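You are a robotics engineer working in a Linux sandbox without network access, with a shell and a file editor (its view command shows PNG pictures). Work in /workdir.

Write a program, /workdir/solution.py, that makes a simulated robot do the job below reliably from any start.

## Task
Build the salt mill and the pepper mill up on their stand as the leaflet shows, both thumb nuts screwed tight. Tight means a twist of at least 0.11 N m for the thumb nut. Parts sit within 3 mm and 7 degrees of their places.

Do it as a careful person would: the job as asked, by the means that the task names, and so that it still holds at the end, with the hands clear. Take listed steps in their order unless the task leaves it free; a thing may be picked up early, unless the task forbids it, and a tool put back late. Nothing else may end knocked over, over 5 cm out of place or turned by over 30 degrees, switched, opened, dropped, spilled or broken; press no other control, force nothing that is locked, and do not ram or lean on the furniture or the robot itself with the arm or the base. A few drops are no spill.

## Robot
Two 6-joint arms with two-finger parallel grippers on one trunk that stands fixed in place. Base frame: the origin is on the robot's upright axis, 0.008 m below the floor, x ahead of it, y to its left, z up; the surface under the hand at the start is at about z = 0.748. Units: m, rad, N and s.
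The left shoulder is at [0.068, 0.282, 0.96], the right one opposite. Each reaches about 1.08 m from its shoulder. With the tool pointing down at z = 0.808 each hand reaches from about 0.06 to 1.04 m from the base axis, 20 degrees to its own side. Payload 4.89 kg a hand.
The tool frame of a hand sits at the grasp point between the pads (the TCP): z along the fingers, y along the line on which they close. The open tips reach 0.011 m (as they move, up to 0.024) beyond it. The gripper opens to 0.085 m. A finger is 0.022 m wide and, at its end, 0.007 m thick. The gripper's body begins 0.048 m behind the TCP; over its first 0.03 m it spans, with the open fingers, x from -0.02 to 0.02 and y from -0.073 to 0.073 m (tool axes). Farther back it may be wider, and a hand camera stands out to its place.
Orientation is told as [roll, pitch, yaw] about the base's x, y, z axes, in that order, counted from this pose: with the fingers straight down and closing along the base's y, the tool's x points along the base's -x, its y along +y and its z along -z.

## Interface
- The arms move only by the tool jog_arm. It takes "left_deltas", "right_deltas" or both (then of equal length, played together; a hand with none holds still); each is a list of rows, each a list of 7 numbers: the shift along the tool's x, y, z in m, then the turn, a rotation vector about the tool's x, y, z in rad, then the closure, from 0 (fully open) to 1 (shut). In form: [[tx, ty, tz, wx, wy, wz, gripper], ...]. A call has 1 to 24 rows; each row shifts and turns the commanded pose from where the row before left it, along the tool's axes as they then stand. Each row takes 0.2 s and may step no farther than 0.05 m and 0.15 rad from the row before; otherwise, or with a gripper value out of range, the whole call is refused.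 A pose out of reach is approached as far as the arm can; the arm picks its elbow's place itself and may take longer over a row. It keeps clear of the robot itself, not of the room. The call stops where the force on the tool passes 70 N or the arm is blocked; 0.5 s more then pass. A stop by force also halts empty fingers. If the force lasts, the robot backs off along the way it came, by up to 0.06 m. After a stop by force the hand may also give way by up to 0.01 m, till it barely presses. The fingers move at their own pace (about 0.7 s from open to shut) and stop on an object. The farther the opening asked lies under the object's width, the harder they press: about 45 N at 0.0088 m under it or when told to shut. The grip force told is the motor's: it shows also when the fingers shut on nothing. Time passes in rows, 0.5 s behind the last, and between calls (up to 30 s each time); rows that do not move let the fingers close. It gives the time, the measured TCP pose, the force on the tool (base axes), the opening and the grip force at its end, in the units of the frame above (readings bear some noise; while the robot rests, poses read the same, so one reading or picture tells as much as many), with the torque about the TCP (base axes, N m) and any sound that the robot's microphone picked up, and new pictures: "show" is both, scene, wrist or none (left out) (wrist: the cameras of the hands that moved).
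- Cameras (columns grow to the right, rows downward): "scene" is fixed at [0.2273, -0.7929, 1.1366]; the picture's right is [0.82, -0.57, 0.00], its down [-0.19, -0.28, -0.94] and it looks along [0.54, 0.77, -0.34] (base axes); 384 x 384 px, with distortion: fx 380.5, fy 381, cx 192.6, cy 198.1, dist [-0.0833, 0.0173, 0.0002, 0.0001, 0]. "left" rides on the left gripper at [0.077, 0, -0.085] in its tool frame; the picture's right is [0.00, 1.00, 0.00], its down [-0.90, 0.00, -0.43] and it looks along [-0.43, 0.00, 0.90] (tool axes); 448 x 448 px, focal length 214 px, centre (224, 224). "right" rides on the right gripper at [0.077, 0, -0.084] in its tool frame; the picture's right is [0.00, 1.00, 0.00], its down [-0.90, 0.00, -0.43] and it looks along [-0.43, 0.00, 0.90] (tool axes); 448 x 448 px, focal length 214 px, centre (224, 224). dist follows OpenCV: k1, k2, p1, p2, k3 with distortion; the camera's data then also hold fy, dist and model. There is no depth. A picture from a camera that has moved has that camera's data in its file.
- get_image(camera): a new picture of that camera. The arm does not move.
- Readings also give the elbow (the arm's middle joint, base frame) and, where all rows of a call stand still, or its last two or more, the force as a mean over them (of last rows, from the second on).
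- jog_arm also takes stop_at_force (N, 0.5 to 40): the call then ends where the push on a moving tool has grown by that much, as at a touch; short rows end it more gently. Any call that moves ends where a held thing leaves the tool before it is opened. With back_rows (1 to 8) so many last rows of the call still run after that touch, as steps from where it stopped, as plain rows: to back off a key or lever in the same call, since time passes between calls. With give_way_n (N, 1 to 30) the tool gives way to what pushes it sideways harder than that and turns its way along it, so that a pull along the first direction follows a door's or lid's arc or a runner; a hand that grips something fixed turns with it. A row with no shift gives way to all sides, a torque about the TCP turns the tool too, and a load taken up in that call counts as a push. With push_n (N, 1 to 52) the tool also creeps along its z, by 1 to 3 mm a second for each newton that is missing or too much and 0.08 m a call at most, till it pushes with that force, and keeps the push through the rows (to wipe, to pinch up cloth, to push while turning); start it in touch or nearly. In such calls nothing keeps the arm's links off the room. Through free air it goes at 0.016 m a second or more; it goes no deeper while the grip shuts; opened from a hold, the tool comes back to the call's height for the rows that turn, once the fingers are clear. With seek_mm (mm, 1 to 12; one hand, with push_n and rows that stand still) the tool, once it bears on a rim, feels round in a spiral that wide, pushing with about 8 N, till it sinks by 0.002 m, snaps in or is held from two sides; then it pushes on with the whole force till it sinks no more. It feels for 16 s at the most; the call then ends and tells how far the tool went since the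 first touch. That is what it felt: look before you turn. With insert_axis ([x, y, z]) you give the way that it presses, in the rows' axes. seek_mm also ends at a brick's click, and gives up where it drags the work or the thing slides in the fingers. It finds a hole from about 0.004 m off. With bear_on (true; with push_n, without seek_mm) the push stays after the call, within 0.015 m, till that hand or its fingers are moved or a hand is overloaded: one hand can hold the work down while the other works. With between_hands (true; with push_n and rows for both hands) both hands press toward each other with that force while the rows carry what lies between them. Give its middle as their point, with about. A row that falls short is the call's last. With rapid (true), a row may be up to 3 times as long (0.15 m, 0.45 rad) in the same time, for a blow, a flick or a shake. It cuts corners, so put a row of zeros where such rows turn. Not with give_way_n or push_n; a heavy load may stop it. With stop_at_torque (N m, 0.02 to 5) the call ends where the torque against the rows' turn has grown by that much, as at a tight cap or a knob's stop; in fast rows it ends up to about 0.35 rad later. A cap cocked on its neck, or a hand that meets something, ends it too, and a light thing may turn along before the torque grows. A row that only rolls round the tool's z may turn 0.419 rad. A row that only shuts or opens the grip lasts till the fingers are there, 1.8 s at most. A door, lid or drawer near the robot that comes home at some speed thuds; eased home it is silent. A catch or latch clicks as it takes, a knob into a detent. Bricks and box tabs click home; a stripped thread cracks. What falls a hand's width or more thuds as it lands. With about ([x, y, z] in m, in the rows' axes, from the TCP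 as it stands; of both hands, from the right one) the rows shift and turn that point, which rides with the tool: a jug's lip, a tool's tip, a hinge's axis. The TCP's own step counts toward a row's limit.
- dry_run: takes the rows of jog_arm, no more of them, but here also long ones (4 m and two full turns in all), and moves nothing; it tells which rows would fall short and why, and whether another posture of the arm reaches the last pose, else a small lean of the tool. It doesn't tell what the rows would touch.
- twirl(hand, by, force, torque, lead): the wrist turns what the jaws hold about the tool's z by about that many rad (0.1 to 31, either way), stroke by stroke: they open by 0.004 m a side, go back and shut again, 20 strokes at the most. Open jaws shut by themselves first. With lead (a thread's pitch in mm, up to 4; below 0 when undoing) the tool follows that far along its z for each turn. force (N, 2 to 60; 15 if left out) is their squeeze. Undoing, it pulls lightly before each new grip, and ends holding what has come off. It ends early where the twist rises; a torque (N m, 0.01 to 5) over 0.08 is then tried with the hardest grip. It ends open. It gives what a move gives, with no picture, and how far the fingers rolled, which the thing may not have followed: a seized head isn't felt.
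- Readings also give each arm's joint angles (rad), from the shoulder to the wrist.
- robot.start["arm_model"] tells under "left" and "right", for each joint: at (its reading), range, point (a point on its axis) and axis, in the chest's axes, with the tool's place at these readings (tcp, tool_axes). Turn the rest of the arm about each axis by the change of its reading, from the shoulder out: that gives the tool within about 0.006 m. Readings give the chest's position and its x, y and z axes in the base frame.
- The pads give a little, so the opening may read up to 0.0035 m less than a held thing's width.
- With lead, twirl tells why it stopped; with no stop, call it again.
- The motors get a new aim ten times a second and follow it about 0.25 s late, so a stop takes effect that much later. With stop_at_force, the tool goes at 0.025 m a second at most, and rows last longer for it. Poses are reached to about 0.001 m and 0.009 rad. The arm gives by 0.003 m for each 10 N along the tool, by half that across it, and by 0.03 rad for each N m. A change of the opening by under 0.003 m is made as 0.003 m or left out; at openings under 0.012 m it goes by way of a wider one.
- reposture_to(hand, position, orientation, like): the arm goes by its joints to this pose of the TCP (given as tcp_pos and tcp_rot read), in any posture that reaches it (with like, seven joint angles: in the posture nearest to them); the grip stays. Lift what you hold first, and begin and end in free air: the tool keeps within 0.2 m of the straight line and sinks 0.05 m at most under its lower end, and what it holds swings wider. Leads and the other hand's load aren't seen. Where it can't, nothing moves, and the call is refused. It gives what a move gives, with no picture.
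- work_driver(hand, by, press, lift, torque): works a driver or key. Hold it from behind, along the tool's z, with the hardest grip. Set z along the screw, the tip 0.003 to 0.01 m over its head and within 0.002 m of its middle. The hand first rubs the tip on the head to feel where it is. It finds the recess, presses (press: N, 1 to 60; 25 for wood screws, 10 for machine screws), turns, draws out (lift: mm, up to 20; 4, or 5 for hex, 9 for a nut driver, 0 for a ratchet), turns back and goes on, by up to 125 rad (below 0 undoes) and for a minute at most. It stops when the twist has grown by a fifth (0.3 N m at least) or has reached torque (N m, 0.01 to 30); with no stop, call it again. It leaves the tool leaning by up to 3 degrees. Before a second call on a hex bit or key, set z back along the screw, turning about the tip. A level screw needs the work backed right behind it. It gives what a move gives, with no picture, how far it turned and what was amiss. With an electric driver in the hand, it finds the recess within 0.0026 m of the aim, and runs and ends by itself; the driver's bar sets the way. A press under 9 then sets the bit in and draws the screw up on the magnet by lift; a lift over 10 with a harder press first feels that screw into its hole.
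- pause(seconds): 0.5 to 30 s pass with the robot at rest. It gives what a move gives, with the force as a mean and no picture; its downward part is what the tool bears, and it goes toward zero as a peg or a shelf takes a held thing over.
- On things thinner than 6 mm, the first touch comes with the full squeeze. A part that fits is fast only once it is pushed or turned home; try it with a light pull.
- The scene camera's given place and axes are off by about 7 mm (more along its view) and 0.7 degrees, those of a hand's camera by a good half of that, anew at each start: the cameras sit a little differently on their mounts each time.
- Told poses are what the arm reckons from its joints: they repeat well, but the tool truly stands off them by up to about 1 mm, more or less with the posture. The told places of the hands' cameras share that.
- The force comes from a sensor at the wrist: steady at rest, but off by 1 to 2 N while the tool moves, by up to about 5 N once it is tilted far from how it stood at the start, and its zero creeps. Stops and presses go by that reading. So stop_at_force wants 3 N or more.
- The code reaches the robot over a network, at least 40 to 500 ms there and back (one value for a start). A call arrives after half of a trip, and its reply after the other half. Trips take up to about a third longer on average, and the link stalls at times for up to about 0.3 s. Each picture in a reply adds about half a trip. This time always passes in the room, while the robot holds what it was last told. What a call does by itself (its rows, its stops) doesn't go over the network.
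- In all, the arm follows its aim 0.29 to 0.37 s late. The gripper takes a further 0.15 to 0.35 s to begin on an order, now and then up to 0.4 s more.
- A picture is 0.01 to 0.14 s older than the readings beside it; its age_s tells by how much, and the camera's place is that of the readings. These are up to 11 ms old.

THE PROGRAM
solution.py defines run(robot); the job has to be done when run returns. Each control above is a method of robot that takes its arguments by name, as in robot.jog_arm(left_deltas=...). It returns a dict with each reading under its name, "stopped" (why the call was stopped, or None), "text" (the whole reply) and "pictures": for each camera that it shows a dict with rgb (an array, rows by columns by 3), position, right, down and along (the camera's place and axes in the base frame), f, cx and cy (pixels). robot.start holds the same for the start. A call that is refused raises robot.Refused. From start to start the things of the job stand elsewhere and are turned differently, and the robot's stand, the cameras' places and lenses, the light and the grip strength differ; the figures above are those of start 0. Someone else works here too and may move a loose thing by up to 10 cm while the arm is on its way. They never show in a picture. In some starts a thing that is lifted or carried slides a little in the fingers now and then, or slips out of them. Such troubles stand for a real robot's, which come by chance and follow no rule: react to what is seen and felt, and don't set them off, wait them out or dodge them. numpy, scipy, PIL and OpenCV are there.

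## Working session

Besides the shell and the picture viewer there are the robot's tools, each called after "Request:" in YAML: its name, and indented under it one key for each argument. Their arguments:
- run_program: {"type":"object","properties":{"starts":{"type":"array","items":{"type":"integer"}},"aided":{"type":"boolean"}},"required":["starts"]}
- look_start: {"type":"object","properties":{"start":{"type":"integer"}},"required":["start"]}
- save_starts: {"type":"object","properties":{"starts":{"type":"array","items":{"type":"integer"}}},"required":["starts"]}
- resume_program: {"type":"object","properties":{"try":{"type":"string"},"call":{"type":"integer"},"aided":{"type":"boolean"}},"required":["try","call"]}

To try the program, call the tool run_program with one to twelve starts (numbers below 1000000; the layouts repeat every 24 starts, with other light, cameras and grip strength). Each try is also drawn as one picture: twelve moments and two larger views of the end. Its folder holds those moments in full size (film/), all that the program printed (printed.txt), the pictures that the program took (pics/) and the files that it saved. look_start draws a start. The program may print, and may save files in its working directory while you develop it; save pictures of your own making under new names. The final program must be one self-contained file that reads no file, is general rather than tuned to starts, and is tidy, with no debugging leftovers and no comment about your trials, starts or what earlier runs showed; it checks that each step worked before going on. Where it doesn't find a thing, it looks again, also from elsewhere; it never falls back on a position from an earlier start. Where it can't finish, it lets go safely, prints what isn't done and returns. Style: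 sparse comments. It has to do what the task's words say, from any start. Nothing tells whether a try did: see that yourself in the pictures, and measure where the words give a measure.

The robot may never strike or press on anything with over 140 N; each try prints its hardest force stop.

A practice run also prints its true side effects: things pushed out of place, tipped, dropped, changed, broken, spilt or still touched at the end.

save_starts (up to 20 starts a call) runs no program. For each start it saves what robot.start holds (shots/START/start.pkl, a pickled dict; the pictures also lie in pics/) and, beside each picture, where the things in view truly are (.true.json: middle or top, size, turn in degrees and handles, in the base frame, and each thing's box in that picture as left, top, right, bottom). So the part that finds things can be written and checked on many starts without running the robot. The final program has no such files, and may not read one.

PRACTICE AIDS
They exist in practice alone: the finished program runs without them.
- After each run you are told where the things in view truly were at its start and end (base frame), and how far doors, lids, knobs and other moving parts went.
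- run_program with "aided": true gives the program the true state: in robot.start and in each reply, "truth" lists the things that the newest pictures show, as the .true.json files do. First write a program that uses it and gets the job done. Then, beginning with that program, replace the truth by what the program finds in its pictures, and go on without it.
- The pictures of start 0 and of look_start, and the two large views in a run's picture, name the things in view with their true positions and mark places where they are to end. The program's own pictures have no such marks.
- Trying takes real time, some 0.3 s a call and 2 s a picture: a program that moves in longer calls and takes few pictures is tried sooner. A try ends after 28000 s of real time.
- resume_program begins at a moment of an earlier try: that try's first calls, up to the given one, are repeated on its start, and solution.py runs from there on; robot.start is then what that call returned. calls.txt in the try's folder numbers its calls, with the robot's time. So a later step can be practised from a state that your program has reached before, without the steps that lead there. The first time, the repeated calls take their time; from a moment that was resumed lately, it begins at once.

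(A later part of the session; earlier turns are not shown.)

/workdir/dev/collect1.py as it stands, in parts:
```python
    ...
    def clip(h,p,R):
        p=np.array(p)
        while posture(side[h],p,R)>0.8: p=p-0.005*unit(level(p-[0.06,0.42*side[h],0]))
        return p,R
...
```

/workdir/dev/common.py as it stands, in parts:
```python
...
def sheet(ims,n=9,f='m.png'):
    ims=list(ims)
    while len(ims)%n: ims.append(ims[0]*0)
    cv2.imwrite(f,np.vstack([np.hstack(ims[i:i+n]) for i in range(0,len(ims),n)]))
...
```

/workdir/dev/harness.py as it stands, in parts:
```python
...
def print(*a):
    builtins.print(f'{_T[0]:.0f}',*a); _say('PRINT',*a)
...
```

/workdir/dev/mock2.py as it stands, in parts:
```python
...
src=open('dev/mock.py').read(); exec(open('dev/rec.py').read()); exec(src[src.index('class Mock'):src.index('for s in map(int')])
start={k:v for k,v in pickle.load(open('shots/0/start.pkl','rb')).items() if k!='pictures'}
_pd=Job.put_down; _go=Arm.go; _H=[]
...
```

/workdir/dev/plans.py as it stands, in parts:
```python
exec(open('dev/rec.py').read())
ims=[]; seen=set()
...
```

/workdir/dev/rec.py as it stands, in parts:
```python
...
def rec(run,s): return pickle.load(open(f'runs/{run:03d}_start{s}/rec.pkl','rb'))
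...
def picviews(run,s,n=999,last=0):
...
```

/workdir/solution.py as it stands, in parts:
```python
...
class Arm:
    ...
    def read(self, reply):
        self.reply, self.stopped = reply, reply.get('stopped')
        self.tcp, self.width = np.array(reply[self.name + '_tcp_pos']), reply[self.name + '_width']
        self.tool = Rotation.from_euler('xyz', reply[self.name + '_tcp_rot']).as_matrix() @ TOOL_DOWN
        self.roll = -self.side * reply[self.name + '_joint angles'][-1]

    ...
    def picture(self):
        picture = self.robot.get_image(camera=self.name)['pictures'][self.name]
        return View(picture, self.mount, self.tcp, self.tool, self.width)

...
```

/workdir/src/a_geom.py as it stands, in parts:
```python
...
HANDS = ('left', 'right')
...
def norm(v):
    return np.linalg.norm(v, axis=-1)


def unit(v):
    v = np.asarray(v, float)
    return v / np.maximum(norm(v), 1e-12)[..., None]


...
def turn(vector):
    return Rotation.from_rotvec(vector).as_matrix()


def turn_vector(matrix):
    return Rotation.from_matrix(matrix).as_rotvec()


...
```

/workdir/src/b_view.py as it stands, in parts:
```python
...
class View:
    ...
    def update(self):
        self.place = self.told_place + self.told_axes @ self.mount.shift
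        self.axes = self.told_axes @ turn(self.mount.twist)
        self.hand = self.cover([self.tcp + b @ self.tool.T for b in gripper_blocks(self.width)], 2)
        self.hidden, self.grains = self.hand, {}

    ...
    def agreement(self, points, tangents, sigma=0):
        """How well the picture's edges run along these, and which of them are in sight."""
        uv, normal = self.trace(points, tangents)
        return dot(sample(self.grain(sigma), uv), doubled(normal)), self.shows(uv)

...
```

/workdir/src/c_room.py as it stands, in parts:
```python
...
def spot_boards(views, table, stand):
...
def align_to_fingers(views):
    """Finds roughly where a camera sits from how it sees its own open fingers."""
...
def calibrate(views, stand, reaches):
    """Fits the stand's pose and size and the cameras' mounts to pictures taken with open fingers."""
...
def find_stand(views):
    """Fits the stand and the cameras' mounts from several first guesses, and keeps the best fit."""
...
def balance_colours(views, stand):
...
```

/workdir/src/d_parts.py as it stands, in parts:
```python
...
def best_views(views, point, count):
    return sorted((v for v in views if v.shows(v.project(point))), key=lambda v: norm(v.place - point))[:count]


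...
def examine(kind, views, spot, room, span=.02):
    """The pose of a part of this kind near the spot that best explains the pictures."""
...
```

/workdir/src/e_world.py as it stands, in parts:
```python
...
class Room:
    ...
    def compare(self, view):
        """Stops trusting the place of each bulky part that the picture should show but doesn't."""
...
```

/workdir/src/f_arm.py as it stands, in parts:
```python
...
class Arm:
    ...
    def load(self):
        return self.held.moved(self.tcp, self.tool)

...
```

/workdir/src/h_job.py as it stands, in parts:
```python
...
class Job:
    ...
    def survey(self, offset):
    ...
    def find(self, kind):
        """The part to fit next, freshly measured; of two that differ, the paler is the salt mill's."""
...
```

Request:
run_program:
  starts: [156,159,160,161,162,163,165,166,168,170,173,176]

```text
start 156: the program ran to its end; ended at 1313 s after 467 calls; force stops 0; side effects: none; picture: runs/032_start156/film.png
truly, at the start (base frame, m): slate mill stand middle [0.714, -0.064, 0.758], turned 164.0 degrees; white burr shaft middle [0.85, 0.154, 0.829], turned -94.0 degrees; white burr ring middle [0.698, -0.314, 0.766], turned -87.0 degrees; coil spring middle [0.843, -0.169, 0.755], turned 92.0 degrees; red bush middle [0.811, 0.372, 0.749], turned -35.0 degrees; pale mill body middle [0.831, 0.091, 0.802], turned -154.0 degrees; black shaft guide middle [0.68, 0.341, 0.751], turned -51.0 degrees; pale mill head middle [0.804, -0.467, 0.762], turned -137.0 degrees; grey burr shaft middle [0.786, -0.311, 0.829], turned -87.0 degrees; grey burr ring middle [0.805, 0.218, 0.766], turned 107.0 degrees; coil spring middle [0.725, -0.25, 0.767], turned 26.0 degrees; red bush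 middle [0.818, -0.237, 0.762], turned -40.0 degrees; dark mill body middle [0.756, -0.39, 0.802], turned -174.0 degrees; black shaft guide middle [0.664, -0.199, 0.759], turned 20.0 degrees; dark mill head middle [0.66, 0.125, 0.774], turned -26.0 degrees; thumb nut middle [0.917, 0.257, 0.753], turned 149.0 degrees
truly, at the end (base frame, m): slate mill stand middle [0.714, -0.064, 0.758], turned 164.0 degrees; pale mill body middle [0.766, -0.079, 0.813], turned -167.0 degrees; pale mill head middle [0.766, -0.079, 0.877], turned -106.0 degrees; grey burr shaft middle [0.662, -0.049, 0.836], turned -113.0 degrees; grey burr ring middle [0.663, -0.049, 0.774], turned 98.0 degrees; dark mill body middle [0.662, -0.049, 0.813], turned -141.0 degrees; dark mill head middle [0.663, -0.048, 0.877], turned -38.0 degrees; thumb nut middle [0.766, -0.079, 0.905], turned -15.0 degrees; thumb nut middle [0.662, -0.049, 0.905], turned -153.0 degrees
pepper head: the fingers closed to 0 mm, which is not the width of the head
Both mills are built and their nuts are tight.

start 159: the program ran to its end; ended at 1255 s after 499 calls; force stops 0; side effects: none; picture: runs/032_start159/film.png
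truly, at the start (base frame, m): slate mill stand middle [0.673, 0.102, 0.743], turned -147.0 degrees; white burr shaft middle [0.704, 0.327, 0.808], turned -91.0 degrees; white burr ring middle [0.662, -0.128, 0.751], turned -86.0 degrees; coil spring middle [0.74, 0.404, 0.752], turned -20.0 degrees; red bush middle [0.554, 0.242, 0.747], turned -67.0 degrees; pale mill body middle [0.524, 0.428, 0.783], turned 106.0 degrees; black shaft guide middle [0.792, 0.369, 0.737], turned 163.0 degrees; pale mill head middle [0.652, -0.061, 0.758], turned 111.0 degrees; grey burr shaft middle [0.742, -0.124, 0.808], turned -86.0 degrees; grey burr ring middle [0.58, 0.318, 0.751], turned -95.0 degrees; coil spring middle [0.607, -0.159, 0.752], turned -54.0 degrees; red bush middle [0.651, -0.279, 0.735], turned 173.0 degrees; dark mill body middle [0.828, -0.256, 0.753], turned 61.0 degrees; black shaft guide middle [0.57, -0.053, 0.748], turned -131.0 degrees; dark mill head middle [0.619, 0.529, 0.747], turned 113.0 degrees; thumb nut middle [0.669, 0.2, 0.739], turned -142.0 degrees
truly, at the end (base frame, m): slate mill stand middle [0.673, 0.102, 0.743], turned -147.0 degrees; pale mill body middle [0.713, 0.129, 0.793], turned 78.0 degrees; pale mill head middle [0.713, 0.13, 0.852], turned 119.0 degrees; dark mill body middle [0.632, 0.076, 0.793], turned 106.0 degrees; dark mill head middle [0.632, 0.075, 0.852], turned 73.0 degrees; thumb nut middle [0.714, 0.129, 0.877], turned -96.0 degrees; thumb nut middle [0.632, 0.075, 0.877], turned -20.0 degrees; left mill board middle [0.628, 0.339, 0.74], turned -91.0 degrees
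Both mills are built and their nuts are tight.

start 160: the program ran to its end; ended at 1394 s after 562 calls; force stops 0; side effects: none; picture: runs/032_start160/film.png
truly, at the start (base frame, m): slate mill stand middle [0.729, -0.006, 0.759], turned 74.0 degrees; white burr shaft middle [0.85, 0.214, 0.822], turned -103.0 degrees; white burr ring middle [0.655, -0.225, 0.767], turned -12.0 degrees; coil spring middle [0.582, 0.013, 0.756], turned -1.0 degrees; red bush middle [0.712, 0.127, 0.751], turned -94.0 degrees; pale mill body middle [0.834, 0.019, 0.768], turned -167.0 degrees; black shaft guide middle [0.951, 0.271, 0.753], turned -23.0 degrees; pale mill head middle [0.638, -0.402, 0.762], turned -23.0 degrees; grey burr shaft middle [0.726, -0.287, 0.822], turned -114.0 degrees; grey burr ring middle [0.773, 0.229, 0.767], turned -103.0 degrees; coil spring middle [0.517, -0.262, 0.751], turned 69.0 degrees; red bush middle [0.798, -0.067, 0.751], turned 121.0 degrees; dark mill body middle [0.776, -0.399, 0.768], turned 65.0 degrees; black shaft guide middle [0.533, -0.217, 0.753], turned 6.0 degrees; dark mill head middle [0.65, 0.364, 0.762], turned -7.0 degrees; thumb nut middle [0.662, 0.276, 0.755], turned 23.0 degrees
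truly, at the end (base frame, m): slate mill stand middle [0.729, -0.006, 0.759], turned 74.0 degrees; white burr ring middle [0.717, -0.053, 0.773], turned 65.0 degrees; pale mill body middle [0.717, -0.053, 0.808], turned 32.0 degrees; pale mill head middle [0.717, -0.052, 0.866], turned 10.0 degrees; dark mill body middle [0.743, 0.04, 0.808], turned 135.0 degrees; dark mill head middle [0.742, 0.04, 0.866], turned -36.0 degrees; thumb nut middle [0.742, 0.04, 0.89], turned -26.0 degrees; thumb nut middle [0.716, -0.052, 0.89], turned 36.0 degrees
pepper body: the body slipped out of the fingers
Both mills are built and their nuts are tight.

start 161: the program ran to its end; ended at 1872 s after 783 calls; force stops 0; side effects: none; picture: runs/032_start161/film.png
truly, at the start (base frame, m): slate mill stand middle [0.674, -0.078, 0.763], turned 153.0 degrees; white burr shaft middle [0.727, 0.142, 0.829], turned -90.0 degrees; white burr ring middle [0.61, -0.332, 0.771], turned 121.0 degrees; coil spring middle [0.793, 0.113, 0.76], turned -64.0 degrees; red bush middle [0.54, 0.302, 0.755], turned -91.0 degrees; pale mill body middle [0.743, 0.322, 0.773], turned -4.0 degrees; black shaft guide middle [0.572, 0.228, 0.769], turned 82.0 degrees; pale mill head middle [0.58, -0.228, 0.778], turned -132.0 degrees; grey burr shaft middle [0.721, -0.331, 0.829], turned -92.0 degrees; grey burr ring middle [0.664, 0.107, 0.771], turned -60.0 degrees; coil spring middle [0.676, -0.474, 0.76], turned 37.0 degrees; red bush middle [0.766, -0.484, 0.755], turned -80.0 degrees; dark mill body middle [0.696, -0.26, 0.804], turned -77.0 degrees; black shaft guide middle [0.526, -0.378, 0.769], turned -172.0 degrees; dark mill head middle [0.509, 0.204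, 0.767], turned -178.0 degrees; thumb nut middle [0.508, -0.075, 0.759], turned -83.0 degrees
truly, at the end (base frame, m): slate mill stand middle [0.674, -0.078, 0.763], turned 153.0 degrees; white burr ring middle [0.61, -0.332, 0.771], turned 121.0 degrees; coil spring middle [0.793, 0.113, 0.76], turned -64.0 degrees; red bush middle [0.54, 0.302, 0.755], turned -91.0 degrees; pale mill body middle [0.743, 0.322, 0.773], turned -4.0 degrees; black shaft guide middle [0.572, 0.228, 0.769], turned 82.0 degrees; pale mill head middle [0.58, -0.228, 0.778], turned -132.0 degrees; grey burr shaft middle [0.721, -0.331, 0.829], turned -92.0 degrees; grey burr ring middle [0.664, 0.107, 0.771], turned -60.0 degrees; coil spring middle [0.676, -0.474, 0.76], turned 37.0 degrees; red bush middle [0.766, -0.484, 0.755], turned -80.0 degrees; dark mill body middle [0.696, -0.26, 0.804], turned -77.0 degrees; black shaft guide middle [0.526, -0.378, 0.769], turned -172.0 degrees; dark mill head middle [0.509, 0.204, 0.767], turned -178.0 degrees; thumb nut middle [0.508, -0.075, 0.759], turned -83.0 degrees; right mill board middle [0.643, -0.338, 0.76], turned -92.0 degrees
salt shaft: a shaft was not found
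salt shaft: a shaft was not found
salt shaft: a shaft was not found
salt shaft: the shaft did not go on
pepper shaft: a shaft was not found
pepper shaft: a shaft was not found
pepper shaft: a shaft was not found
pepper shaft: a shaft was not found
Trouble: the shaft of the pepper mill could not be fitted
Not done: pepper shaft, salt ring, pepper ring, salt spring, pepper spring, salt bush, pepper bush, salt body, pepper body, salt guide, pepper guide, salt head, pepper head, salt nut, pepper nut

start 162: the program ran to its end; ended at 1471 s after 553 calls; force stops 0; side effects: none; picture: runs/032_start162/film.png
truly, at the start (base frame, m): slate mill stand middle [0.695, -0.071, 0.758], turned -166.0 degrees; white burr shaft middle [0.746, 0.219, 0.825], turned -81.0 degrees; white burr ring middle [0.726, -0.28, 0.766], turned -154.0 degrees; coil spring middle [0.79, 0.262, 0.75], turned -78.0 degrees; red bush middle [0.504, -0.072, 0.75], turned 180.0 degrees; pale mill body middle [0.829, 0.275, 0.787], turned 111.0 degrees; black shaft guide middle [0.716, 0.384, 0.752], turned 9.0 degrees; pale mill head middle [0.602, -0.374, 0.761], turned 129.0 degrees; grey burr shaft middle [0.816, -0.256, 0.825], turned -81.0 degrees; grey burr ring middle [0.664, 0.203, 0.766], turned -81.0 degrees; coil spring middle [0.778, 0.073, 0.755], turned 176.0 degrees; red bush middle [0.498, -0.287, 0.75], turned -35.0 degrees; dark mill body middle [0.932, -0.345, 0.769], turned -107.0 degrees; black shaft guide middle [0.67, -0.201, 0.763], turned -99.0 degrees; dark mill head middle [0.518, 0.309, 0.768], turned 56.0 degrees; thumb nut middle [0.608, 0.056, 0.753], turned -175.0 degrees
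truly, at the end (base frame, m): slate mill stand middle [0.695, -0.071, 0.758], turned -166.0 degrees; white burr ring middle [0.745, -0.058, 0.773], turned -154.0 degrees; pale mill body middle [0.745, -0.059, 0.81], turned 96.0 degrees; pale mill head middle [0.745, -0.058, 0.871], turned 159.0 degrees; dark mill body middle [0.645, -0.083, 0.81], turned 75.0 degrees; dark mill head middle [0.646, -0.083, 0.871], turned 17.0 degrees; thumb nut middle [0.745, -0.058, 0.897], turned 107.0 degrees; thumb nut middle [0.646, -0.083, 0.897], turned -31.0 degrees
Both mills are built and their nuts are tight.

start 163: the program ran to its end; ended at 1407 s after 574 calls; force stops 0; side effects: none; picture: runs/032_start163/film.png
truly, at the start (base frame, m): slate mill stand middle [0.768, -0.06, 0.752], turned -95.0 degrees; white burr shaft middle [0.856, 0.185, 0.825], turned -99.0 degrees; white burr ring middle [0.709, -0.277, 0.761], turned 6.0 degrees; coil spring middle [0.672, 0.216, 0.762], turned 174.0 degrees; red bush middle [0.667, 0.104, 0.756], turned 74.0 degrees; pale mill body middle [0.869, 0.305, 0.797], turned -102.0 degrees; black shaft guide middle [0.802, 0.108, 0.758], turned -138.0 degrees; pale mill head middle [0.728, -0.469, 0.756], turned 109.0 degrees; grey burr shaft middle [0.834, -0.305, 0.825], turned -95.0 degrees; grey burr ring middle [0.77, 0.221, 0.761], turned 97.0 degrees; coil spring middle [0.897, -0.238, 0.743], turned 87.0 degrees; red bush middle [0.802, -0.458, 0.746], turned 174.0 degrees; dark mill body middle [0.803, -0.248, 0.797], turned 85.0 degrees; black shaft guide middle [0.601, -0.355, 0.748], turned 68.0 degrees; dark mill head middle [0.651, 0.002, 0.756], turned -80.0 degrees; thumb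 nut middle [0.768, 0.279, 0.76], turned 67.0 degrees
truly, at the end (base frame, m): slate mill stand middle [0.768, -0.06, 0.752], turned -95.0 degrees; pale mill body middle [0.772, -0.005, 0.809], turned -128.0 degrees; pale mill head middle [0.773, -0.005, 0.875], turned 140.0 degrees; dark mill body middle [0.764, -0.115, 0.809], turned 106.0 degrees; dark mill head middle [0.764, -0.115, 0.875], turned -95.0 degrees; thumb nut middle [0.764, -0.115, 0.903], turned -104.0 degrees; thumb nut middle [0.772, -0.005, 0.903], turned 4.0 degrees
Both mills are built and their nuts are tight.

start 165: the program ran to its end; ended at 1287 s after 523 calls; force stops 0; side effects: none; picture: runs/032_start165/film.png
truly, at the start (base frame, m): slate mill stand middle [0.684, 0.076, 0.749], turned -88.0 degrees; white burr shaft middle [0.758, 0.336, 0.816], turned -89.0 degrees; white burr ring middle [0.69, -0.132, 0.757], turned 172.0 degrees; coil spring middle [0.806, 0.324, 0.746], turned 93.0 degrees; red bush middle [0.792, 0.472, 0.744], turned -1.0 degrees; pale mill body middle [0.864, 0.394, 0.759], turned 90.0 degrees; black shaft guide middle [0.534, 0.397, 0.743], turned 175.0 degrees; pale mill head middle [0.618, -0.206, 0.764], turned 159.0 degrees; grey burr shaft middle [0.76, -0.167, 0.816], turned -90.0 degrees; grey burr ring middle [0.666, 0.359, 0.757], turned 13.0 degrees; coil spring middle [0.774, 0.212, 0.746], turned 14.0 degrees; red bush middle [0.552, 0.129, 0.741], turned 29.0 degrees; dark mill body middle [0.793, 0.015, 0.779], turned 121.0 degrees; black shaft guide middle [0.52, 0.066, 0.743], turned 37.0 degrees; dark mill head middle [0.695, 0.242, 0.764], turned -178.0 degrees; thumb nut middle [0.837,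 0.456, 0.745], turned 38.0 degrees
truly, at the end (base frame, m): slate mill stand middle [0.684, 0.076, 0.749], turned -88.0 degrees; pale mill body middle [0.681, 0.127, 0.801], turned -120.0 degrees; pale mill head middle [0.682, 0.127, 0.862], turned 175.0 degrees; grey burr ring middle [0.687, 0.025, 0.764], turned -17.0 degrees; dark mill body middle [0.686, 0.025, 0.801], turned 122.0 degrees; dark mill head middle [0.686, 0.026, 0.862], turned 166.0 degrees; thumb nut middle [0.682, 0.127, 0.888], turned 80.0 degrees; thumb nut middle [0.686, 0.025, 0.888], turned 11.0 degrees
salt nut: the nut is not where it was seen
Both mills are built and their nuts are tight.

start 166: the program ran to its end; ended at 1132 s after 436 calls; force stops 0; side effects: none; picture: runs/032_start166/film.png
truly, at the start (base frame, m): slate mill stand middle [0.794, -0.051, 0.757], turned 147.0 degrees; white burr shaft middle [0.889, 0.144, 0.825], turned -105.0 degrees; white burr ring middle [0.71, -0.277, 0.765], turned -31.0 degrees; coil spring middle [0.756, 0.204, 0.766], turned 143.0 degrees; red bush middle [0.863, 0.345, 0.749], turned 71.0 degrees; pale mill body middle [0.984, 0.281, 0.787], turned 118.0 degrees; black shaft guide middle [0.739, 0.275, 0.763], turned -72.0 degrees; pale mill head middle [0.664, -0.45, 0.761], turned 105.0 degrees; grey burr shaft middle [0.768, -0.32, 0.825], turned -105.0 degrees; grey burr ring middle [0.824, 0.179, 0.765], turned 77.0 degrees; coil spring middle [0.713, -0.167, 0.754], turned -76.0 degrees; red bush middle [0.544, -0.016, 0.749], turned -112.0 degrees; dark mill body middle [0.814, -0.445, 0.787], turned 144.0 degrees; black shaft guide middle [0.557, -0.355, 0.763], turned 43.0 degrees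; dark mill head middle [0.677, 0.295, 0.761], turned 172.0 degrees; thumb nut middle [0.905, 0.299, 0.753], turned -15.0 degrees
truly, at the end (base frame, m): slate mill stand middle [0.794, -0.051, 0.757], turned 147.0 degrees; pale mill body middle [0.838, -0.079, 0.81], turned 163.0 degrees; pale mill head middle [0.838, -0.079, 0.872], turned 135.0 degrees; dark mill body middle [0.751, -0.022, 0.81], turned 175.0 degrees; dark mill head middle [0.751, -0.022, 0.872], turned 143.0 degrees; thumb nut middle [0.751, -0.022, 0.898], turned -143.0 degrees; thumb nut middle [0.838, -0.079, 0.898], turned -29.0 degrees
salt guide: the salt mill is out of reach
Both mills are built and their nuts are tight.

start 168: the program ran to its end; ended at 1190 s after 462 calls; force stops 0; side effects: none; picture: runs/032_start168/film.png
truly, at the start (base frame, m): slate mill stand middle [0.753, -0.1, 0.762], turned -88.0 degrees; white burr shaft middle [0.789, 0.154, 0.831], turned -78.0 degrees; white burr ring middle [0.785, -0.321, 0.77], turned 92.0 degrees; coil spring middle [0.749, 0.266, 0.771], turned 138.0 degrees; red bush middle [0.499, -0.071, 0.753], turned 81.0 degrees; pale mill body middle [0.87, -0.059, 0.792], turned -5.0 degrees; black shaft guide middle [0.556, 0.181, 0.755], turned -23.0 degrees; pale mill head middle [0.678, -0.426, 0.775], turned -158.0 degrees; grey burr shaft middle [0.886, -0.329, 0.831], turned -87.0 degrees; grey burr ring middle [0.705, 0.134, 0.77], turned -78.0 degrees; coil spring middle [0.633, -0.061, 0.759], turned 87.0 degrees; red bush middle [0.476, -0.355, 0.753], turned -67.0 degrees; dark mill body middle [0.882, -0.134, 0.792], turned 178.0 degrees; black shaft guide middle [0.726, -0.359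, 0.768], turned 116.0 degrees; dark mill head middle [0.705, 0.055, 0.778], turned -133.0 degrees; thumb nut middle [0.864, 0.303, 0.757], turned -147.0 degrees
truly, at the end (base frame, m): slate mill stand middle [0.753, -0.1, 0.762], turned -88.0 degrees; pale mill body middle [0.751, -0.047, 0.816], turned -6.0 degrees; pale mill head middle [0.751, -0.048, 0.878], turned -133.0 degrees; dark mill body middle [0.754, -0.152, 0.816], turned -166.0 degrees; dark mill head middle [0.754, -0.152, 0.878], turned -147.0 degrees; thumb nut middle [0.754, -0.152, 0.905], turned 11.0 degrees; thumb nut middle [0.751, -0.047, 0.905], turned 101.0 degrees
Both mills are built and their nuts are tight.

start 170: the program ran to its end; ended at 1244 s after 473 calls; force stops 0; side effects: none; picture: runs/032_start170/film.png
truly, at the start (base frame, m): slate mill stand middle [0.745, -0.127, 0.757], turned -102.0 degrees; white burr shaft middle [0.932, 0.111, 0.824], turned -105.0 degrees; white burr ring middle [0.708, -0.373, 0.765], turned -69.0 degrees; coil spring middle [0.678, -0.05, 0.754], turned -22.0 degrees; red bush middle [0.674, 0.162, 0.749], turned -157.0 degrees; pale mill body middle [0.938, 0.168, 0.798], turned -84.0 degrees; black shaft guide middle [0.769, 0.303, 0.751], turned 111.0 degrees; pale mill head middle [0.731, -0.523, 0.767], turned -72.0 degrees; grey burr shaft middle [0.777, -0.388, 0.824], turned -105.0 degrees; grey burr ring middle [0.791, 0.107, 0.765], turned 80.0 degrees; coil spring middle [0.852, -0.246, 0.754], turned -140.0 degrees; red bush middle [0.622, -0.438, 0.761], turned -87.0 degrees; dark mill body middle [0.657, -0.251, 0.798], turned 98.0 degrees; black shaft guide middle [0.803, -0.504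, 0.753], turned -34.0 degrees; dark mill head middle [0.88, -0.093, 0.761], turned 113.0 degrees; thumb nut middle [0.948, 0.056, 0.764], turned -117.0 degrees
truly, at the end (base frame, m): slate mill stand middle [0.745, -0.127, 0.757], turned -102.0 degrees; pale mill body middle [0.756, -0.076, 0.809], turned -98.0 degrees; pale mill head middle [0.757, -0.077, 0.87], turned -28.0 degrees; dark mill body middle [0.735, -0.177, 0.809], turned 39.0 degrees; dark mill head middle [0.735, -0.177, 0.87], turned 115.0 degrees; thumb nut middle [0.735, -0.177, 0.896], turned -122.0 degrees; thumb nut middle [0.756, -0.077, 0.896], turned 86.0 degrees
Both mills are built and their nuts are tight.

start 173: the program ran to its end; ended at 1370 s after 466 calls; force stops 0; side effects: none; picture: runs/032_start173/film.png
truly, at the start (base frame, m): slate mill stand middle [0.693, -0.02, 0.759], turned -101.0 degrees; white burr shaft middle [0.758, 0.198, 0.825], turned -95.0 degrees; white burr ring middle [0.586, -0.25, 0.767], turned -167.0 degrees; coil spring middle [0.559, -0.009, 0.757], turned 5.0 degrees; red bush middle [0.475, -0.048, 0.751], turned -116.0 degrees; pale mill body middle [0.637, 0.141, 0.8], turned -106.0 degrees; black shaft guide middle [0.842, 0.256, 0.753], turned 11.0 degrees; pale mill head middle [0.774, -0.432, 0.763], turned 92.0 degrees; grey burr shaft middle [0.714, -0.268, 0.825], turned -96.0 degrees; grey burr ring middle [0.677, 0.203, 0.767], turned -95.0 degrees; coil spring middle [0.687, -0.432, 0.757], turned 122.0 degrees; red bush middle [0.461, -0.327, 0.751], turned 100.0 degrees; dark mill body middle [0.588, -0.343, 0.8], turned 6.0 degrees; black shaft guide middle [0.722, -0.159, 0.76], turned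 -19.0 degrees; dark mill head middle [0.561, 0.272, 0.771], turned 161.0 degrees; thumb nut middle [0.78, 0.348, 0.755], turned -108.0 degrees
truly, at the end (base frame, m): slate mill stand middle [0.693, -0.02, 0.759], turned -101.0 degrees; white burr ring middle [0.703, 0.029, 0.774], turned -151.0 degrees; pale mill body middle [0.703, 0.029, 0.81], turned -136.0 degrees; pale mill head middle [0.703, 0.028, 0.87], turned 122.0 degrees; grey burr ring middle [0.684, -0.069, 0.774], turned -46.0 degrees; dark mill body middle [0.684, -0.069, 0.81], turned 21.0 degrees; dark mill head middle [0.684, -0.069, 0.87], turned 171.0 degrees; thumb nut middle [0.683, -0.069, 0.895], turned -27.0 degrees; thumb nut middle [0.703, 0.029, 0.895], turned -2.0 degrees; right mill board middle [0.636, -0.27, 0.756], turned -96.0 degrees
Both mills are built and their nuts are tight.

start 176: the program ran to its end; ended at 1328 s after 519 calls; force stops 0; side effects: none; picture: runs/032_start176/film.png
truly, at the start (base frame, m): slate mill stand middle [0.688, -0.033, 0.764], turned -87.0 degrees; white burr shaft middle [0.733, 0.211, 0.837], turned -84.0 degrees; white burr ring middle [0.724, -0.288, 0.773], turned -83.0 degrees; coil spring middle [0.769, 0.091, 0.762], turned 149.0 degrees; red bush middle [0.591, 0.15, 0.769], turned -138.0 degrees; pale mill body middle [0.742, 0.43, 0.775], turned -168.0 degrees; black shaft guide middle [0.471, 0.271, 0.758], turned 63.0 degrees; pale mill head middle [0.618, -0.239, 0.781], turned -65.0 degrees; grey burr shaft middle [0.804, -0.278, 0.837], turned -83.0 degrees; grey burr ring middle [0.649, 0.155, 0.773], turned -94.0 degrees; coil spring middle [0.516, -0.042, 0.762], turned -163.0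 degrees; red bush middle [0.481, -0.002, 0.756], turned 167.0 degrees; dark mill body middle [0.883, -0.355, 0.797], turned -13.0 degrees; black shaft guide middle [0.619, -0.354, 0.771], turned 156.0 degrees; dark mill head middle [0.564, 0.294, 0.781], turned -17.0 degrees; thumb nut middle [0.808, 0.129, 0.762], turned -76.0 degrees
truly, at the end (base frame, m): slate mill stand middle [0.688, -0.033, 0.764], turned -87.0 degrees; white burr ring middle [0.684, 0.022, 0.781], turned -66.0 degrees; pale mill body middle [0.684, 0.022, 0.821], turned 152.0 degrees; pale mill head middle [0.684, 0.022, 0.887], turned -49.0 degrees; grey burr ring middle [0.691, -0.089, 0.781], turned -61.0 degrees; dark mill body middle [0.69, -0.089, 0.821], turned 63.0 degrees; dark mill head middle [0.69, -0.089, 0.887], turned -46.0 degrees; thumb nut middle [0.69, -0.089, 0.915], turned 136.0 degrees; thumb nut middle [0.685, 0.022, 0.915], turned -72.0 degrees
pepper guide: the guide is not where it was seen
Both mills are built and their nuts are tight.
```

```bash
cd /workdir && md5sum solution.py && export OMP_NUM_THREADS=1; cat > dev/p161.py <<'EOF'
exec(open('dev/rec.py').read())
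V=picviews(32,161,60); G=[l.split() for l in open('runs/032_start161/calls.txt') if 'get_image' in l]
ims=[]
for i,(v,g) in enumerate(zip(V,G)):
    if 18<i<40: print(i,g[1],v.hand_name[0],np.round(v.tcp*1e3),end='; ')
for i in (1,4,8,11,24,25,26,27,28,29,30,31):
    im=cv2.resize(np.ascontiguousarray(V[i].rgb[:,:,::-1]),(300,300),interpolation=cv2.INTER_AREA); cv2.putText(im,f'{i}{V[i].hand_name[0]}',(3,14),0,.5,(0,255,255)); ims.append(im)
sheet(ims,4)
EOF
python3 dev/p161.py
```

```text
c6d5fccd75b947dcba727e0716a8fd56  solution.py
19 92.2 r [ 887. -453.  957.]; 20 95.0 r [ 887. -601.  933.]; 21 100.5 r [ 912. -443.  951.]; 22 105.1 r [ 468. -544.  950.]; 23 108.0 r [ 363. -446.  950.]; 24 141.3 r [ 695. -338.  942.]; 25 145.4 r [ 730. -358.  945.]; 26 148.0 r [ 748. -312.  944.]; 27 156.5 r [ 647. -225.  945.]; 28 158.7 r [ 686. -219.  938.]; 29 162.8 r [ 658. -271.  939.]; 30 167.1 r [ 709. -309.  938.]; 31 170.6 r [ 739. -270.  938.]; 32 173.2 r [ 693. -134.  963.]; 33 179.1 r [ 633. -107.  955.]; 34 183.3 r [658. -37. 957.]; 35 189.4 r [652. 155. 964.]; 36 193.6 r [584. 165. 939.]; 37 196.1 r [441. 109. 936.]; 38 200.2 r [472.   4. 932.]; 39 203.9 r [400. -98. 956.]; 
```

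View /workdir/m.png

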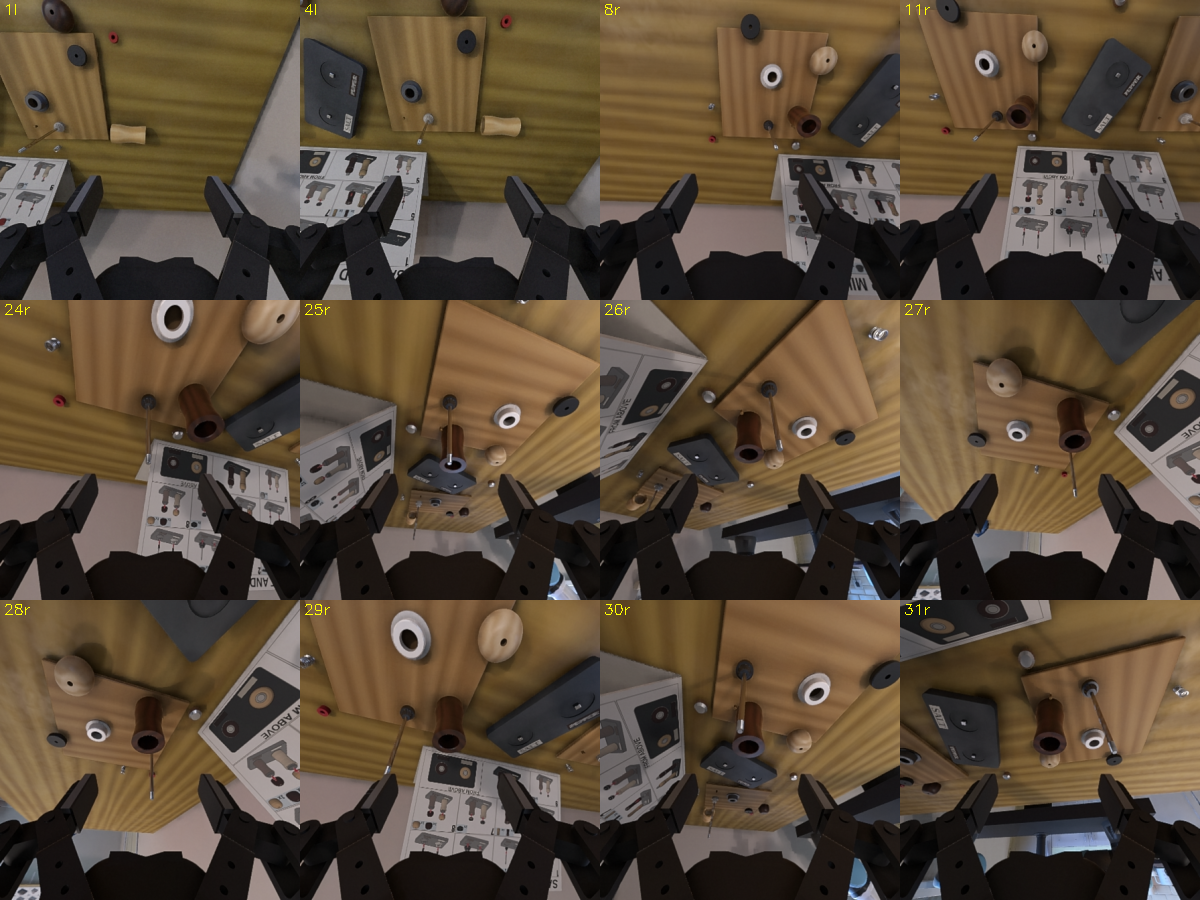

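```bash
cd /workdir && export OMP_NUM_THREADS=1; sed -n '/^def align_to_fingers/,/^def [a-z_]*(/p;/^def calibrate/,/^def [a-z_]*(/p' src/*.py; cat > dev/p161b.py <<'EOF'
exec(open('dev/rec.py').read())
V=picviews(32,161,40); S=V[:24]
for h in HANDS:
    align_to_fingers([v for v in V[:14] if v.hand_name==h]); m=[v for v in V if v.hand_name==h][0].mount; print('fingers',h,m.shift*1e3,m.twist*1e3)
for v in S: v.update()
stand=find_stand(V[:14]); print('stand',stand.top*1e3,np.degrees(stand.yaw),stand.scale)
calibrate(S,stand,(4,3,2,2)); balance_colours(S,stand); room=Room(S,stand); room.boards=spot_boards(S,room.table,stand)
print('stand',stand.top*1e3,np.degrees(stand.yaw),stand.scale,'table',room.table,[(b.top*1e3,np.degrees(b.yaw),b.half) for b in room.boards])
for h in HANDS:
    W=[v for v in S if v.hand_name==h]; m=W[0].mount; print(h,m.shift*1e3,m.twist*1e3,m.grey,stand.agreement(W))
for v in V: v.update()
for k,spot,W in (('shaft',[.721,-.331,.77],V[24:27]),('shaft',[.721,-.331,.77],V[29:32]),('shaft',[.721,-.331,.77],None),('shaft',[.727,.142,.77],None),('body',[.696,-.26,.804],V[27:30]),('ring',[.61,-.332,.771],V[27:30])):
    spot=np.array(spot); b=examine(k,W or best_views(S,spot,5),spot,room); print(k,b.middle*1e3,b.axis,round(b.rating,2),round(b.fit,2),b.tint)
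EOF
python3 dev/p161b.py
```

```text
def align_to_fingers(views):
    """Finds roughly where a camera sits from how it sees its own open fingers."""
    view, mount = views[0], views[0].mount
    points, tangents = view.tcp + FINGER_EDGES[0] @ view.tool.T, FINGER_EDGES[1] @ view.tool.T
    wanted = doubled(view.trace(points, tangents)[1])
    grain = grain_of(*slopes(np.mean([v.image for v in views], 0)))
    shift = np.zeros(3)
    for step, span, sigma in ((1.2 * MM, 14, 2.5), (.4 * MM, 5, 1)):
        shifts = shift + step * np.mgrid[(slice(-span, span + 1),) * 3].reshape(3, -1).T
        seen = sample(blur(grain, sigma), view.project(points - (shifts @ view.axes.T)[:, None]))
        shift = shifts[dot(seen, wanted).sum(1).argmax()]
    mount.shift = mount.shift + shift
    for view in views:
        view.update()


def calibrate(views, stand, reaches):
def calibrate(views, stand, reaches):
    """Fits the stand's pose and size and the cameras' mounts to pictures taken with open fingers."""
    mounts = list(dict.fromkeys(v.mount for v in views))
    stiffness = np.r_[[1] * 5, ([100] * 3 + [100] * 3 + [1400] * 3) * len(mounts)]
    drift = np.zeros((len(mounts), 3))
    for reach in reaches:
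        found = []
        for view in views:
            k = mounts.index(view.mount)
            points, tangents = stand.edges(view.place, reach < 5)
            fingers = view.tcp + FINGER_EDGES[0] @ view.tool.T, FINGER_EDGES[1] @ view.tool.T
            on_stand = view.match(points - drift[k], tangents, reach)
            view.hidden = np.zeros_like(view.hand)
            for at, (slope, offset, trust), fixed in ((points, on_stand, 1), (fingers[0], view.match(*fingers, 3), 0)):
                rows = np.zeros((len(at), len(stiffness)))
                arm = at - stand.top
                rows[:, :5] = fixed * np.c_[slope, dot(slope, np.cross(UP, arm)), dot(slope, arm)]
                rows[:, 5 + 9 * k:14 + 9 * k] = np.c_[
                    -slope @ view.axes, np.cross(slope, at - view.place) @ view.axes, -fixed * slope]
                found.append(np.c_[rows, offset, trust * (1 if fixed else .3)])
        found = np.vstack(found)
        strain = np.r_[np.zeros(5), np.ravel([[m.shift, m.twist, d] for m, d in zip(mounts, drift)])]
        step = robust_step(found[:, :-2], found[:, -2], found[:, -1], stiffness, strain, reach / 3)
        stand.top, stand.yaw, stand.scale = stand.top + step[:3], stand.yaw + step[3], stand.scale * (1 + step[4])
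        for mount, moved, change in zip(mounts, drift, step[5:].reshape(-1, 3, 3)):
            mount.shift, mount.twist = mount.shift + change[0], mount.twist + change[1]
            moved += change[2]
        for view in views:
            view.update()


def remount(views, settings):
fingers left [-2.8 -0.4  1.6] [0. 0. 0.]
fingers right [1.6 0.8 0.4] [0. 0. 0.]
stand [673.52 -78.36 770.31] 152.70170523390252 1.0224996515370777
stand [673.42 -78.3  770.31] 152.71342382377975 1.0229479049737928 table 0.749642918272423 [(array([647.62, 151.65, 761.3 ]), np.float64(89.92654122093732), array([0.11, 0.11])), (array([ 641.28, -337.15,  761.3 ]), np.float64(87.77381875664184), array([0.11, 0.11]))]
left [-2.63 -1.22  1.71] [-8.31 -4.92 -4.68] [ 4.07 -0.11 -0.04] 0.8439202496510065
right [1.68 0.47 0.24] [-4.42 -0.95 -0.95] [ 4.06 -0.04  0.  ] 0.8192886813386837
shaft [ 720.87 -330.9   829.33] [0. 0. 1.] 1.05 0.58 [-0.4   0.31  0.16]
shaft [ 721.18 -331.22  829.33] [0. 0. 1.] 1.18 0.65 [-0.39  0.23  0.14]
shaft [ 720.16 -331.34  829.33] [-0. -0.  1.] 0.79 0.43 [-0.34  0.27  0.14]
shaft [726.29 142.08 829.33] [-0.  0.  1.] 0.96 0.53 [0.68 0.18 0.08]
body [ 695.19 -259.61  804.27] [-0.  0.  1.] 1.06 0.78 [-0.69  1.07  0.52]
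ring [ 608.7  -331.96  771.02] [ 0. -0.  1.] 1.08 0.81 [1.06 0.07 0.04]
```

```bash
cd /workdir && export OMP_NUM_THREADS=1; cat > dev/replay.py <<'EOF'
# replay.py run start npics : feeds the recorded pictures through survey() and the first find()
exec(open('dev/rec.py').read())
class Rb: start=pickle.load(open('shots/0/start.pkl','rb'))
run_,s_,n_=map(int,sys.argv[1:4]); V=picviews(run_,s_,n_); it=iter(range(14,len(V)))
def d(p): return p and f'{p.kind}{np.round(p.middle*1e3)} t{np.degrees(np.arccos(p.axis[2].clip(-1,1))):.0f} r{p.rating:.2f}'
def first(j,o):
    for h in HANDS: align_to_fingers([v for v in V[:14] if v.hand_name==h])
    return V[:14]
def look(j,point,*a):
    i=next(it,None)
    if i is None: raise SystemExit
    v=V[i]; v.update(); off=norm(unit(point-v.place)-v.tool@unit([-.25,0,1]))
    if off>.06: print('   view',i,'aim differs',round(off,2))
    j.room.compare(v); return v
Job.first_look,Job.look=first,look
_c=Room.candidates; _e=Job.enrol; _i=Job.inspect; _id=Job.identify
def c(r,k,*a): x=_c(r,k,*a); print('cand',[d(p) for p in x]) if k in('shaft','body','head') else 0; return x
def e(j,p):
    x=_e(j,p)
    if p.kind in('shaft','body','head') and (x or p.rating>.6): print(' enrol',d(p),x)
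    return x
def i(j,p): print('inspect',d(p)); x=_i(j,p); print('  ->',d(x)); return x
def idn(j,*a): x=_id(j,*a); print('   id',d(x)); return x
Room.candidates,Job.enrol,Job.inspect,Job.identify=c,e,i,idn
j=Job(Rb); j.survey(0); print([d(p) for p in j.room.loose]); print(d(j.find('shaft')))
EOF
timeout 550 python3 dev/replay.py 32 161 62 | cut -c1-520 | head -60
```

```text
   view 16 aim differs 0.06
   view 19 aim differs 0.89
   view 20 aim differs 0.96
   view 21 aim differs 1.17
   view 23 aim differs 0.11
cand ['shaft[726. 142. 829.] t0 r0.94', 'shaft[ 720. -331.  829.] t0 r0.79', 'shaft[ 720. -331.  829.] t0 r0.79', 'shaft[835.  58. 757.] t89 r0.58', 'shaft[632. 255. 782.] t83 r0.22']
cand ['body[743. 322. 773.] t90 r1.02', 'body[ 695. -260.  804.] t0 r0.97', 'body[ 580. -228.  804.] t0 r0.30', 'body[657.  82. 785.] t90 r0.27', 'body[ 724. -270.  785.] t90 r0.25']
cand ['head[ 579. -229.  778.] t0 r1.10', 'head[508. 203. 767.] t0 r1.04', 'head[ 791. -107.  772.] t122 r0.60', 'head[ 608. -332.  778.] t0 r0.59', 'head[ 785. -239.  773.] t121 r0.46']
 enrol body[743. 322. 773.] t90 r1.02 True
 enrol shaft[726. 142. 829.] t0 r0.94 True
 enrol body[ 695. -260.  804.] t0 r0.97 True
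 enrol head[ 579. -229.  778.] t0 r1.10 True
 enrol head[508. 203. 767.] t0 r1.04 True
 enrol shaft[ 720. -331.  829.] t0 r0.79 True
 enrol shaft[ 720. -331.  829.] t0 r0.79 False
['body[743. 322. 773.] t90 r1.02', 'shaft[726. 142. 829.] t0 r0.94', 'guide[572. 227. 768.] t0 r1.17', 'body[ 695. -260.  804.] t0 r0.97', 'ring[ 608. -332.  771.] t0 r1.11', 'head[ 579. -229.  778.] t0 r1.10', 'ring[663. 107. 771.] t0 r1.06', 'head[508. 203. 767.] t0 r1.04', 'guide[ 525. -379.  768.] t0 r1.07', 'shaft[ 720. -331.  829.] t0 r0.79', 'bush[539. 302. 755.] t0 r1.07', 'bush[ 765. -484.  755.] t0 r1.06', 'nut[507. -75. 759.] t0 r1.07', 'nut[ 782. -249.  759.] t0 r1.01', 'spring[ 675. -474.  760.] t0 r1.
inspect shaft[726. 142. 829.] t0 r0.94
   view 24 aim differs 0.98
   view 25 aim differs 0.67
   id shaft[726. 149. 829.] t0 r0.80
   view 26 aim differs 0.77
   id shaft[726. 146. 829.] t0 r0.76
   view 27 aim differs 1.43
   id shaft[726. 146. 829.] t0 r0.57
 enrol shaft[726. 146. 829.] t0 r0.57 True
  -> shaft[726. 146. 829.] t0 r0.57
shaft[726. 146. 829.] t0 r0.57
```

```bash
cd /workdir && export OMP_NUM_THREADS=1; cat > dev/aims.py <<'EOF'
exec(open('dev/rec.py').read())
import json
run_,s_=map(int,sys.argv[1:3]); P=[]
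for f in sorted(glob.glob(f'runs/{run_:03d}_start{s_}/pics/*t.json'),key=lambda f:int(os.path.basename(f).split('_')[0])):
    if '/000_' in f: continue
    d=json.load(open(f)); ax=np.array([d[k] for k in('right','down','along')]).T; tool=turn(turn_vector(ax@np.array([[0,1,0],[-.902,0,-.431],[-.431,0,.902]]))); P.append((np.array(d['position']),tool@unit([-.25,0,1])))
G=[l.split() for l in open(f'runs/{run_:03d}_start{s_}/calls.txt') if 'get_image' in l]
i=14
while i<len(P)-1:
    best=None
    for n in (2,3,4):
        Q=P[i:i+n]; A=[np.eye(3)-np.outer(w,w) for _,w in Q]; x=np.linalg.solve(sum(A)+1e-9*np.eye(3),sum(a@p for a,(p,_) in zip(A,Q)))
        if len(Q)==n and max(norm(a@(x-p)) for a,(p,_) in zip(A,Q))<.004: best=n,x
    if best and best[1][2]>.768: print(i,G[i][1],best[0],np.round(best[1]*1e3),end='; ')
    i+=best[0] if best else 1
EOF
python3 dev/aims.py 32 161
```

```text
24 141.3 2 [ 722. -330.  815.]; 28 158.7 3 [ 698. -262.  789.]; 58 312.2 2 [ 328. -339.  774.]; 78 412.4 2 [362. -38. 849.]; 102 534.0 2 [ 874. -633.  863.]; 115 602.3 2 [812. 151. 777.]; 118 627.1 2 [609. 350. 786.]; 125 664.6 2 [941. 519. 796.]; 174 924.6 2 [ 719. -330.  817.]; 178 943.0 2 [727. 142. 828.]; 180 954.7 2 [-156. -773. 5817.]; 188 1036.2 2 [ 533. -196.  816.]; 193 1073.9 2 [ 672. -368.  769.]; 196 1086.9 2 [ 704. -359.  814.]; 206 1131.8 2 [612. -83. 785.]; 223 1215.4 2 [ 790.  353. 1141.]; 226 1230.0 2 [869. 385. 842.]; 261 1412.5 2 [ 991.  293. 1233.]; 294 1583.3 2 [707. 462. 866.]; 306 1652.5 2 [ 524. -176.  935.]; 331 1770.3 2 [940. 365. 868.]; 
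```

```bash
cd /workdir && sed -n '/^class Slab/,/^class Stand/p;/^class Plan/,/^def /p;/^def spot_boards/,/^def [a-z_]*(/p' src/c_room.py; grep -n "^def \|^class " src/c_room.py | tr '\n' ';'
```

```text
class Slab:
    """A box that stands on the table, given by the middle of its top."""

    def __init__(self, top, yaw, half, scale=1.):
        self.top, self.yaw, self.half, self.scale = np.array(top, float), yaw, np.array(half), scale

    def to_base(self, points):
        return self.top + self.scale * np.asarray(points) @ turn(UP * self.yaw).T

    def distance(self, points):
        beyond = (points - self.top) @ turn(UP * self.yaw)
        beyond[..., :2] = np.abs(beyond[..., :2]) - self.half * self.scale
        return norm(np.maximum(beyond, 0)) + np.minimum(beyond.max(-1), 0)

    def placed(self, edges, eye=None, facing=0):
        """Edges in the base frame; with facing, only sides turned to (1) or from (-1) the eye."""
        points, tangents = self.to_base(edges[0]), edges[1] @ turn(UP * self.yaw).T
        if not facing:
            return points, tangents
        keep = facing * dot(np.cross(tangents, UP), unit(eye - points)) > .03
        return points[keep], tangents[keep]

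    def edges(self, eye, fine):
        return self.placed(dashes(frame_lines(0, 0, *self.half, -MM, .01), .008), eye, -1)

    def settle(self, views, reaches):
        for reach in reaches:
            found = []
            for view in views:
                points, tangents = self.edges(view.place, reach < 5)
                slope, offset, trust = view.match(points, tangents, reach)
                found.append(np.c_[slope[:, :2], dot(slope, np.cross(UP, points - self.top)), offset, trust])
            found = np.vstack(found)
            step = robust_step(found[:, :3], found[:, 3], found[:, 4], [100, 100, 10], 0, reach / 3)
            self.top[:2] += step[:2]
            self.yaw += step[2]

    def agreement(self, views):
        fit, seen = np.hstack([v.agreement(*self.edges(v.place, True)) for v in views])
        return (fit * seen).sum() / max(seen.sum(), 25)


class Stand(Slab):
class Plan:
    """The pictures laid over each other on a level plane; columns run along x, rows along y."""

    def __init__(self, views, height, step):
        self.origin, self.step = np.array([.3, -.8, height]), step
        self.size = round(1.05 / step), round(1.7 / step)
        self.views = views

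    def layers(self):
        for view in self.views:
            lens = np.array([[view.f, 0, view.middle[0]], [0, view.f, view.middle[1]], [0, 0, 1]])
            warp = lens @ view.axes.T @ np.c_[np.eye(3)[:, :2] * self.step, self.origin - view.place]
            flags = cv2.INTER_LINEAR | cv2.WARP_INVERSE_MAP
            seen = cv2.warpPerspective(np.float32(~view.hidden), warp, self.size, flags=flags) > .99
            away = self.points() - view.place
            seen &= (away @ view.axes[:, 2] > .02) & (norm(away) < -2 * away[..., 2])
            yield view, cv2.warpPerspective(view.image, warp, self.size, flags=flags), seen

    def points(self):
        rows, columns = np.mgrid[:self.size[1], :self.size[0]]
        return self.origin + self.step * np.stack([columns, rows, 0 * rows], -1)

    def greyness(self):
        """Near 0 on wood, near 1 on colourless things; and 1 wherever a picture reaches."""
        total, count = 0, 1e-3
        for view, image, seen in self.layers():
            if seen.any():
                warmth = tint_of(image)[..., 1]
                wood = np.percentile(warmth[seen], 70)
                grey = min(np.median(tint_of(view.image[view.hand])[:, 1]), wood - .3)
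                total, count = total + seen * np.clip((wood - warmth) / (wood - grey), 0, 1), count + seen
        return np.float32(total / count), np.float32(count > 1)

    def grain(self):
        total, count = 0, .5
        for _, image, seen in self.layers():
            seen = ndimage.binary_erosion(seen)[..., None]
            total, count = total + seen * np.array(slopes(image)), count + seen
        return np.float32(grain_of(*(total / count)))

    def stencil(self, yaw, radius):
        """Coordinates of a filter's cells along and across the heading yaw."""
        n = round(radius / self.step)
        y, x = np.mgrid[-n:n + 1, -n:n + 1] * self.step
        return x * np.cos(yaw) + y * np.sin(yaw), y * np.cos(yaw) - x * np.sin(yaw)

    def peaks(self, response, yaws, count=1, apart=.2):
        """The places and yaws where response(yaw) is highest."""
        stack = np.array([response(yaw) for yaw in yaws])
        best, points, found = stack.max(0), self.points(), []
        for _ in range(count):
            at = np.unravel_index(best.argmax(), best.shape)
            found.append((best[at], points[at], yaws[stack[(slice(None), *at)].argmax()]))
            best[norm(points - points[at]) < apart] = -1
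        return found


def filtered(image, *masks):
def spot_boards(views, table, stand):
    plan = Plan(views, table + BOARD_TOP * stand.scale, .003)
    grain, half = blur(plan.grain(), .7), BOARD_HALF * stand.scale
    beside = stand.distance(plan.points()) > .09

    def response(yaw):
        u, v = np.abs(plan.stencil(yaw, .19))
        along = np.float32(grain @ [np.cos(2 * yaw), np.sin(2 * yaw)])
        return beside * filtered(along, (abs(u - half[0]) < .002) & (v < half[1]),
                                 (abs(v - half[1]) < .002) & (u < half[0])) / 2

    found, boards = [], []
    for score, top, yaw in plan.peaks(response, np.arange(0, np.pi, .025), 8, .04):
        board = Slab(top, yaw, BOARD_HALF, stand.scale)
        board.settle(views, (3, 2, 2))
        found.append((score + board.agreement(views), board))
    for score, board in sorted(found, key=lambda pair: -pair[0]):
        if score > .45 and all(other.distance(board.top) > .09 for other in boards):
            boards.append(board)
    return boards[:2]


def spot_leaflet(plan, grey, stand):
21:class Slab:;63:class Stand(Slab):;78:class Leaflet(Slab):;97:class Plan:;154:def filtered(image, *masks):;160:def spot_stand(views, height, scales):;175:def spot_boards(views, table, stand):;197:def spot_leaflet(plan, grey, stand):;216:def table_edge(distances, grey, nearest, farthest):;225:def spot_walls(plan, grey, middle):;237:def align_to_fingers(views):;253:def calibrate(views, stand, reaches):;284:def remount(views, settings):;290:def find_stand(views):;310:def balance_colours(views, stand):;
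```

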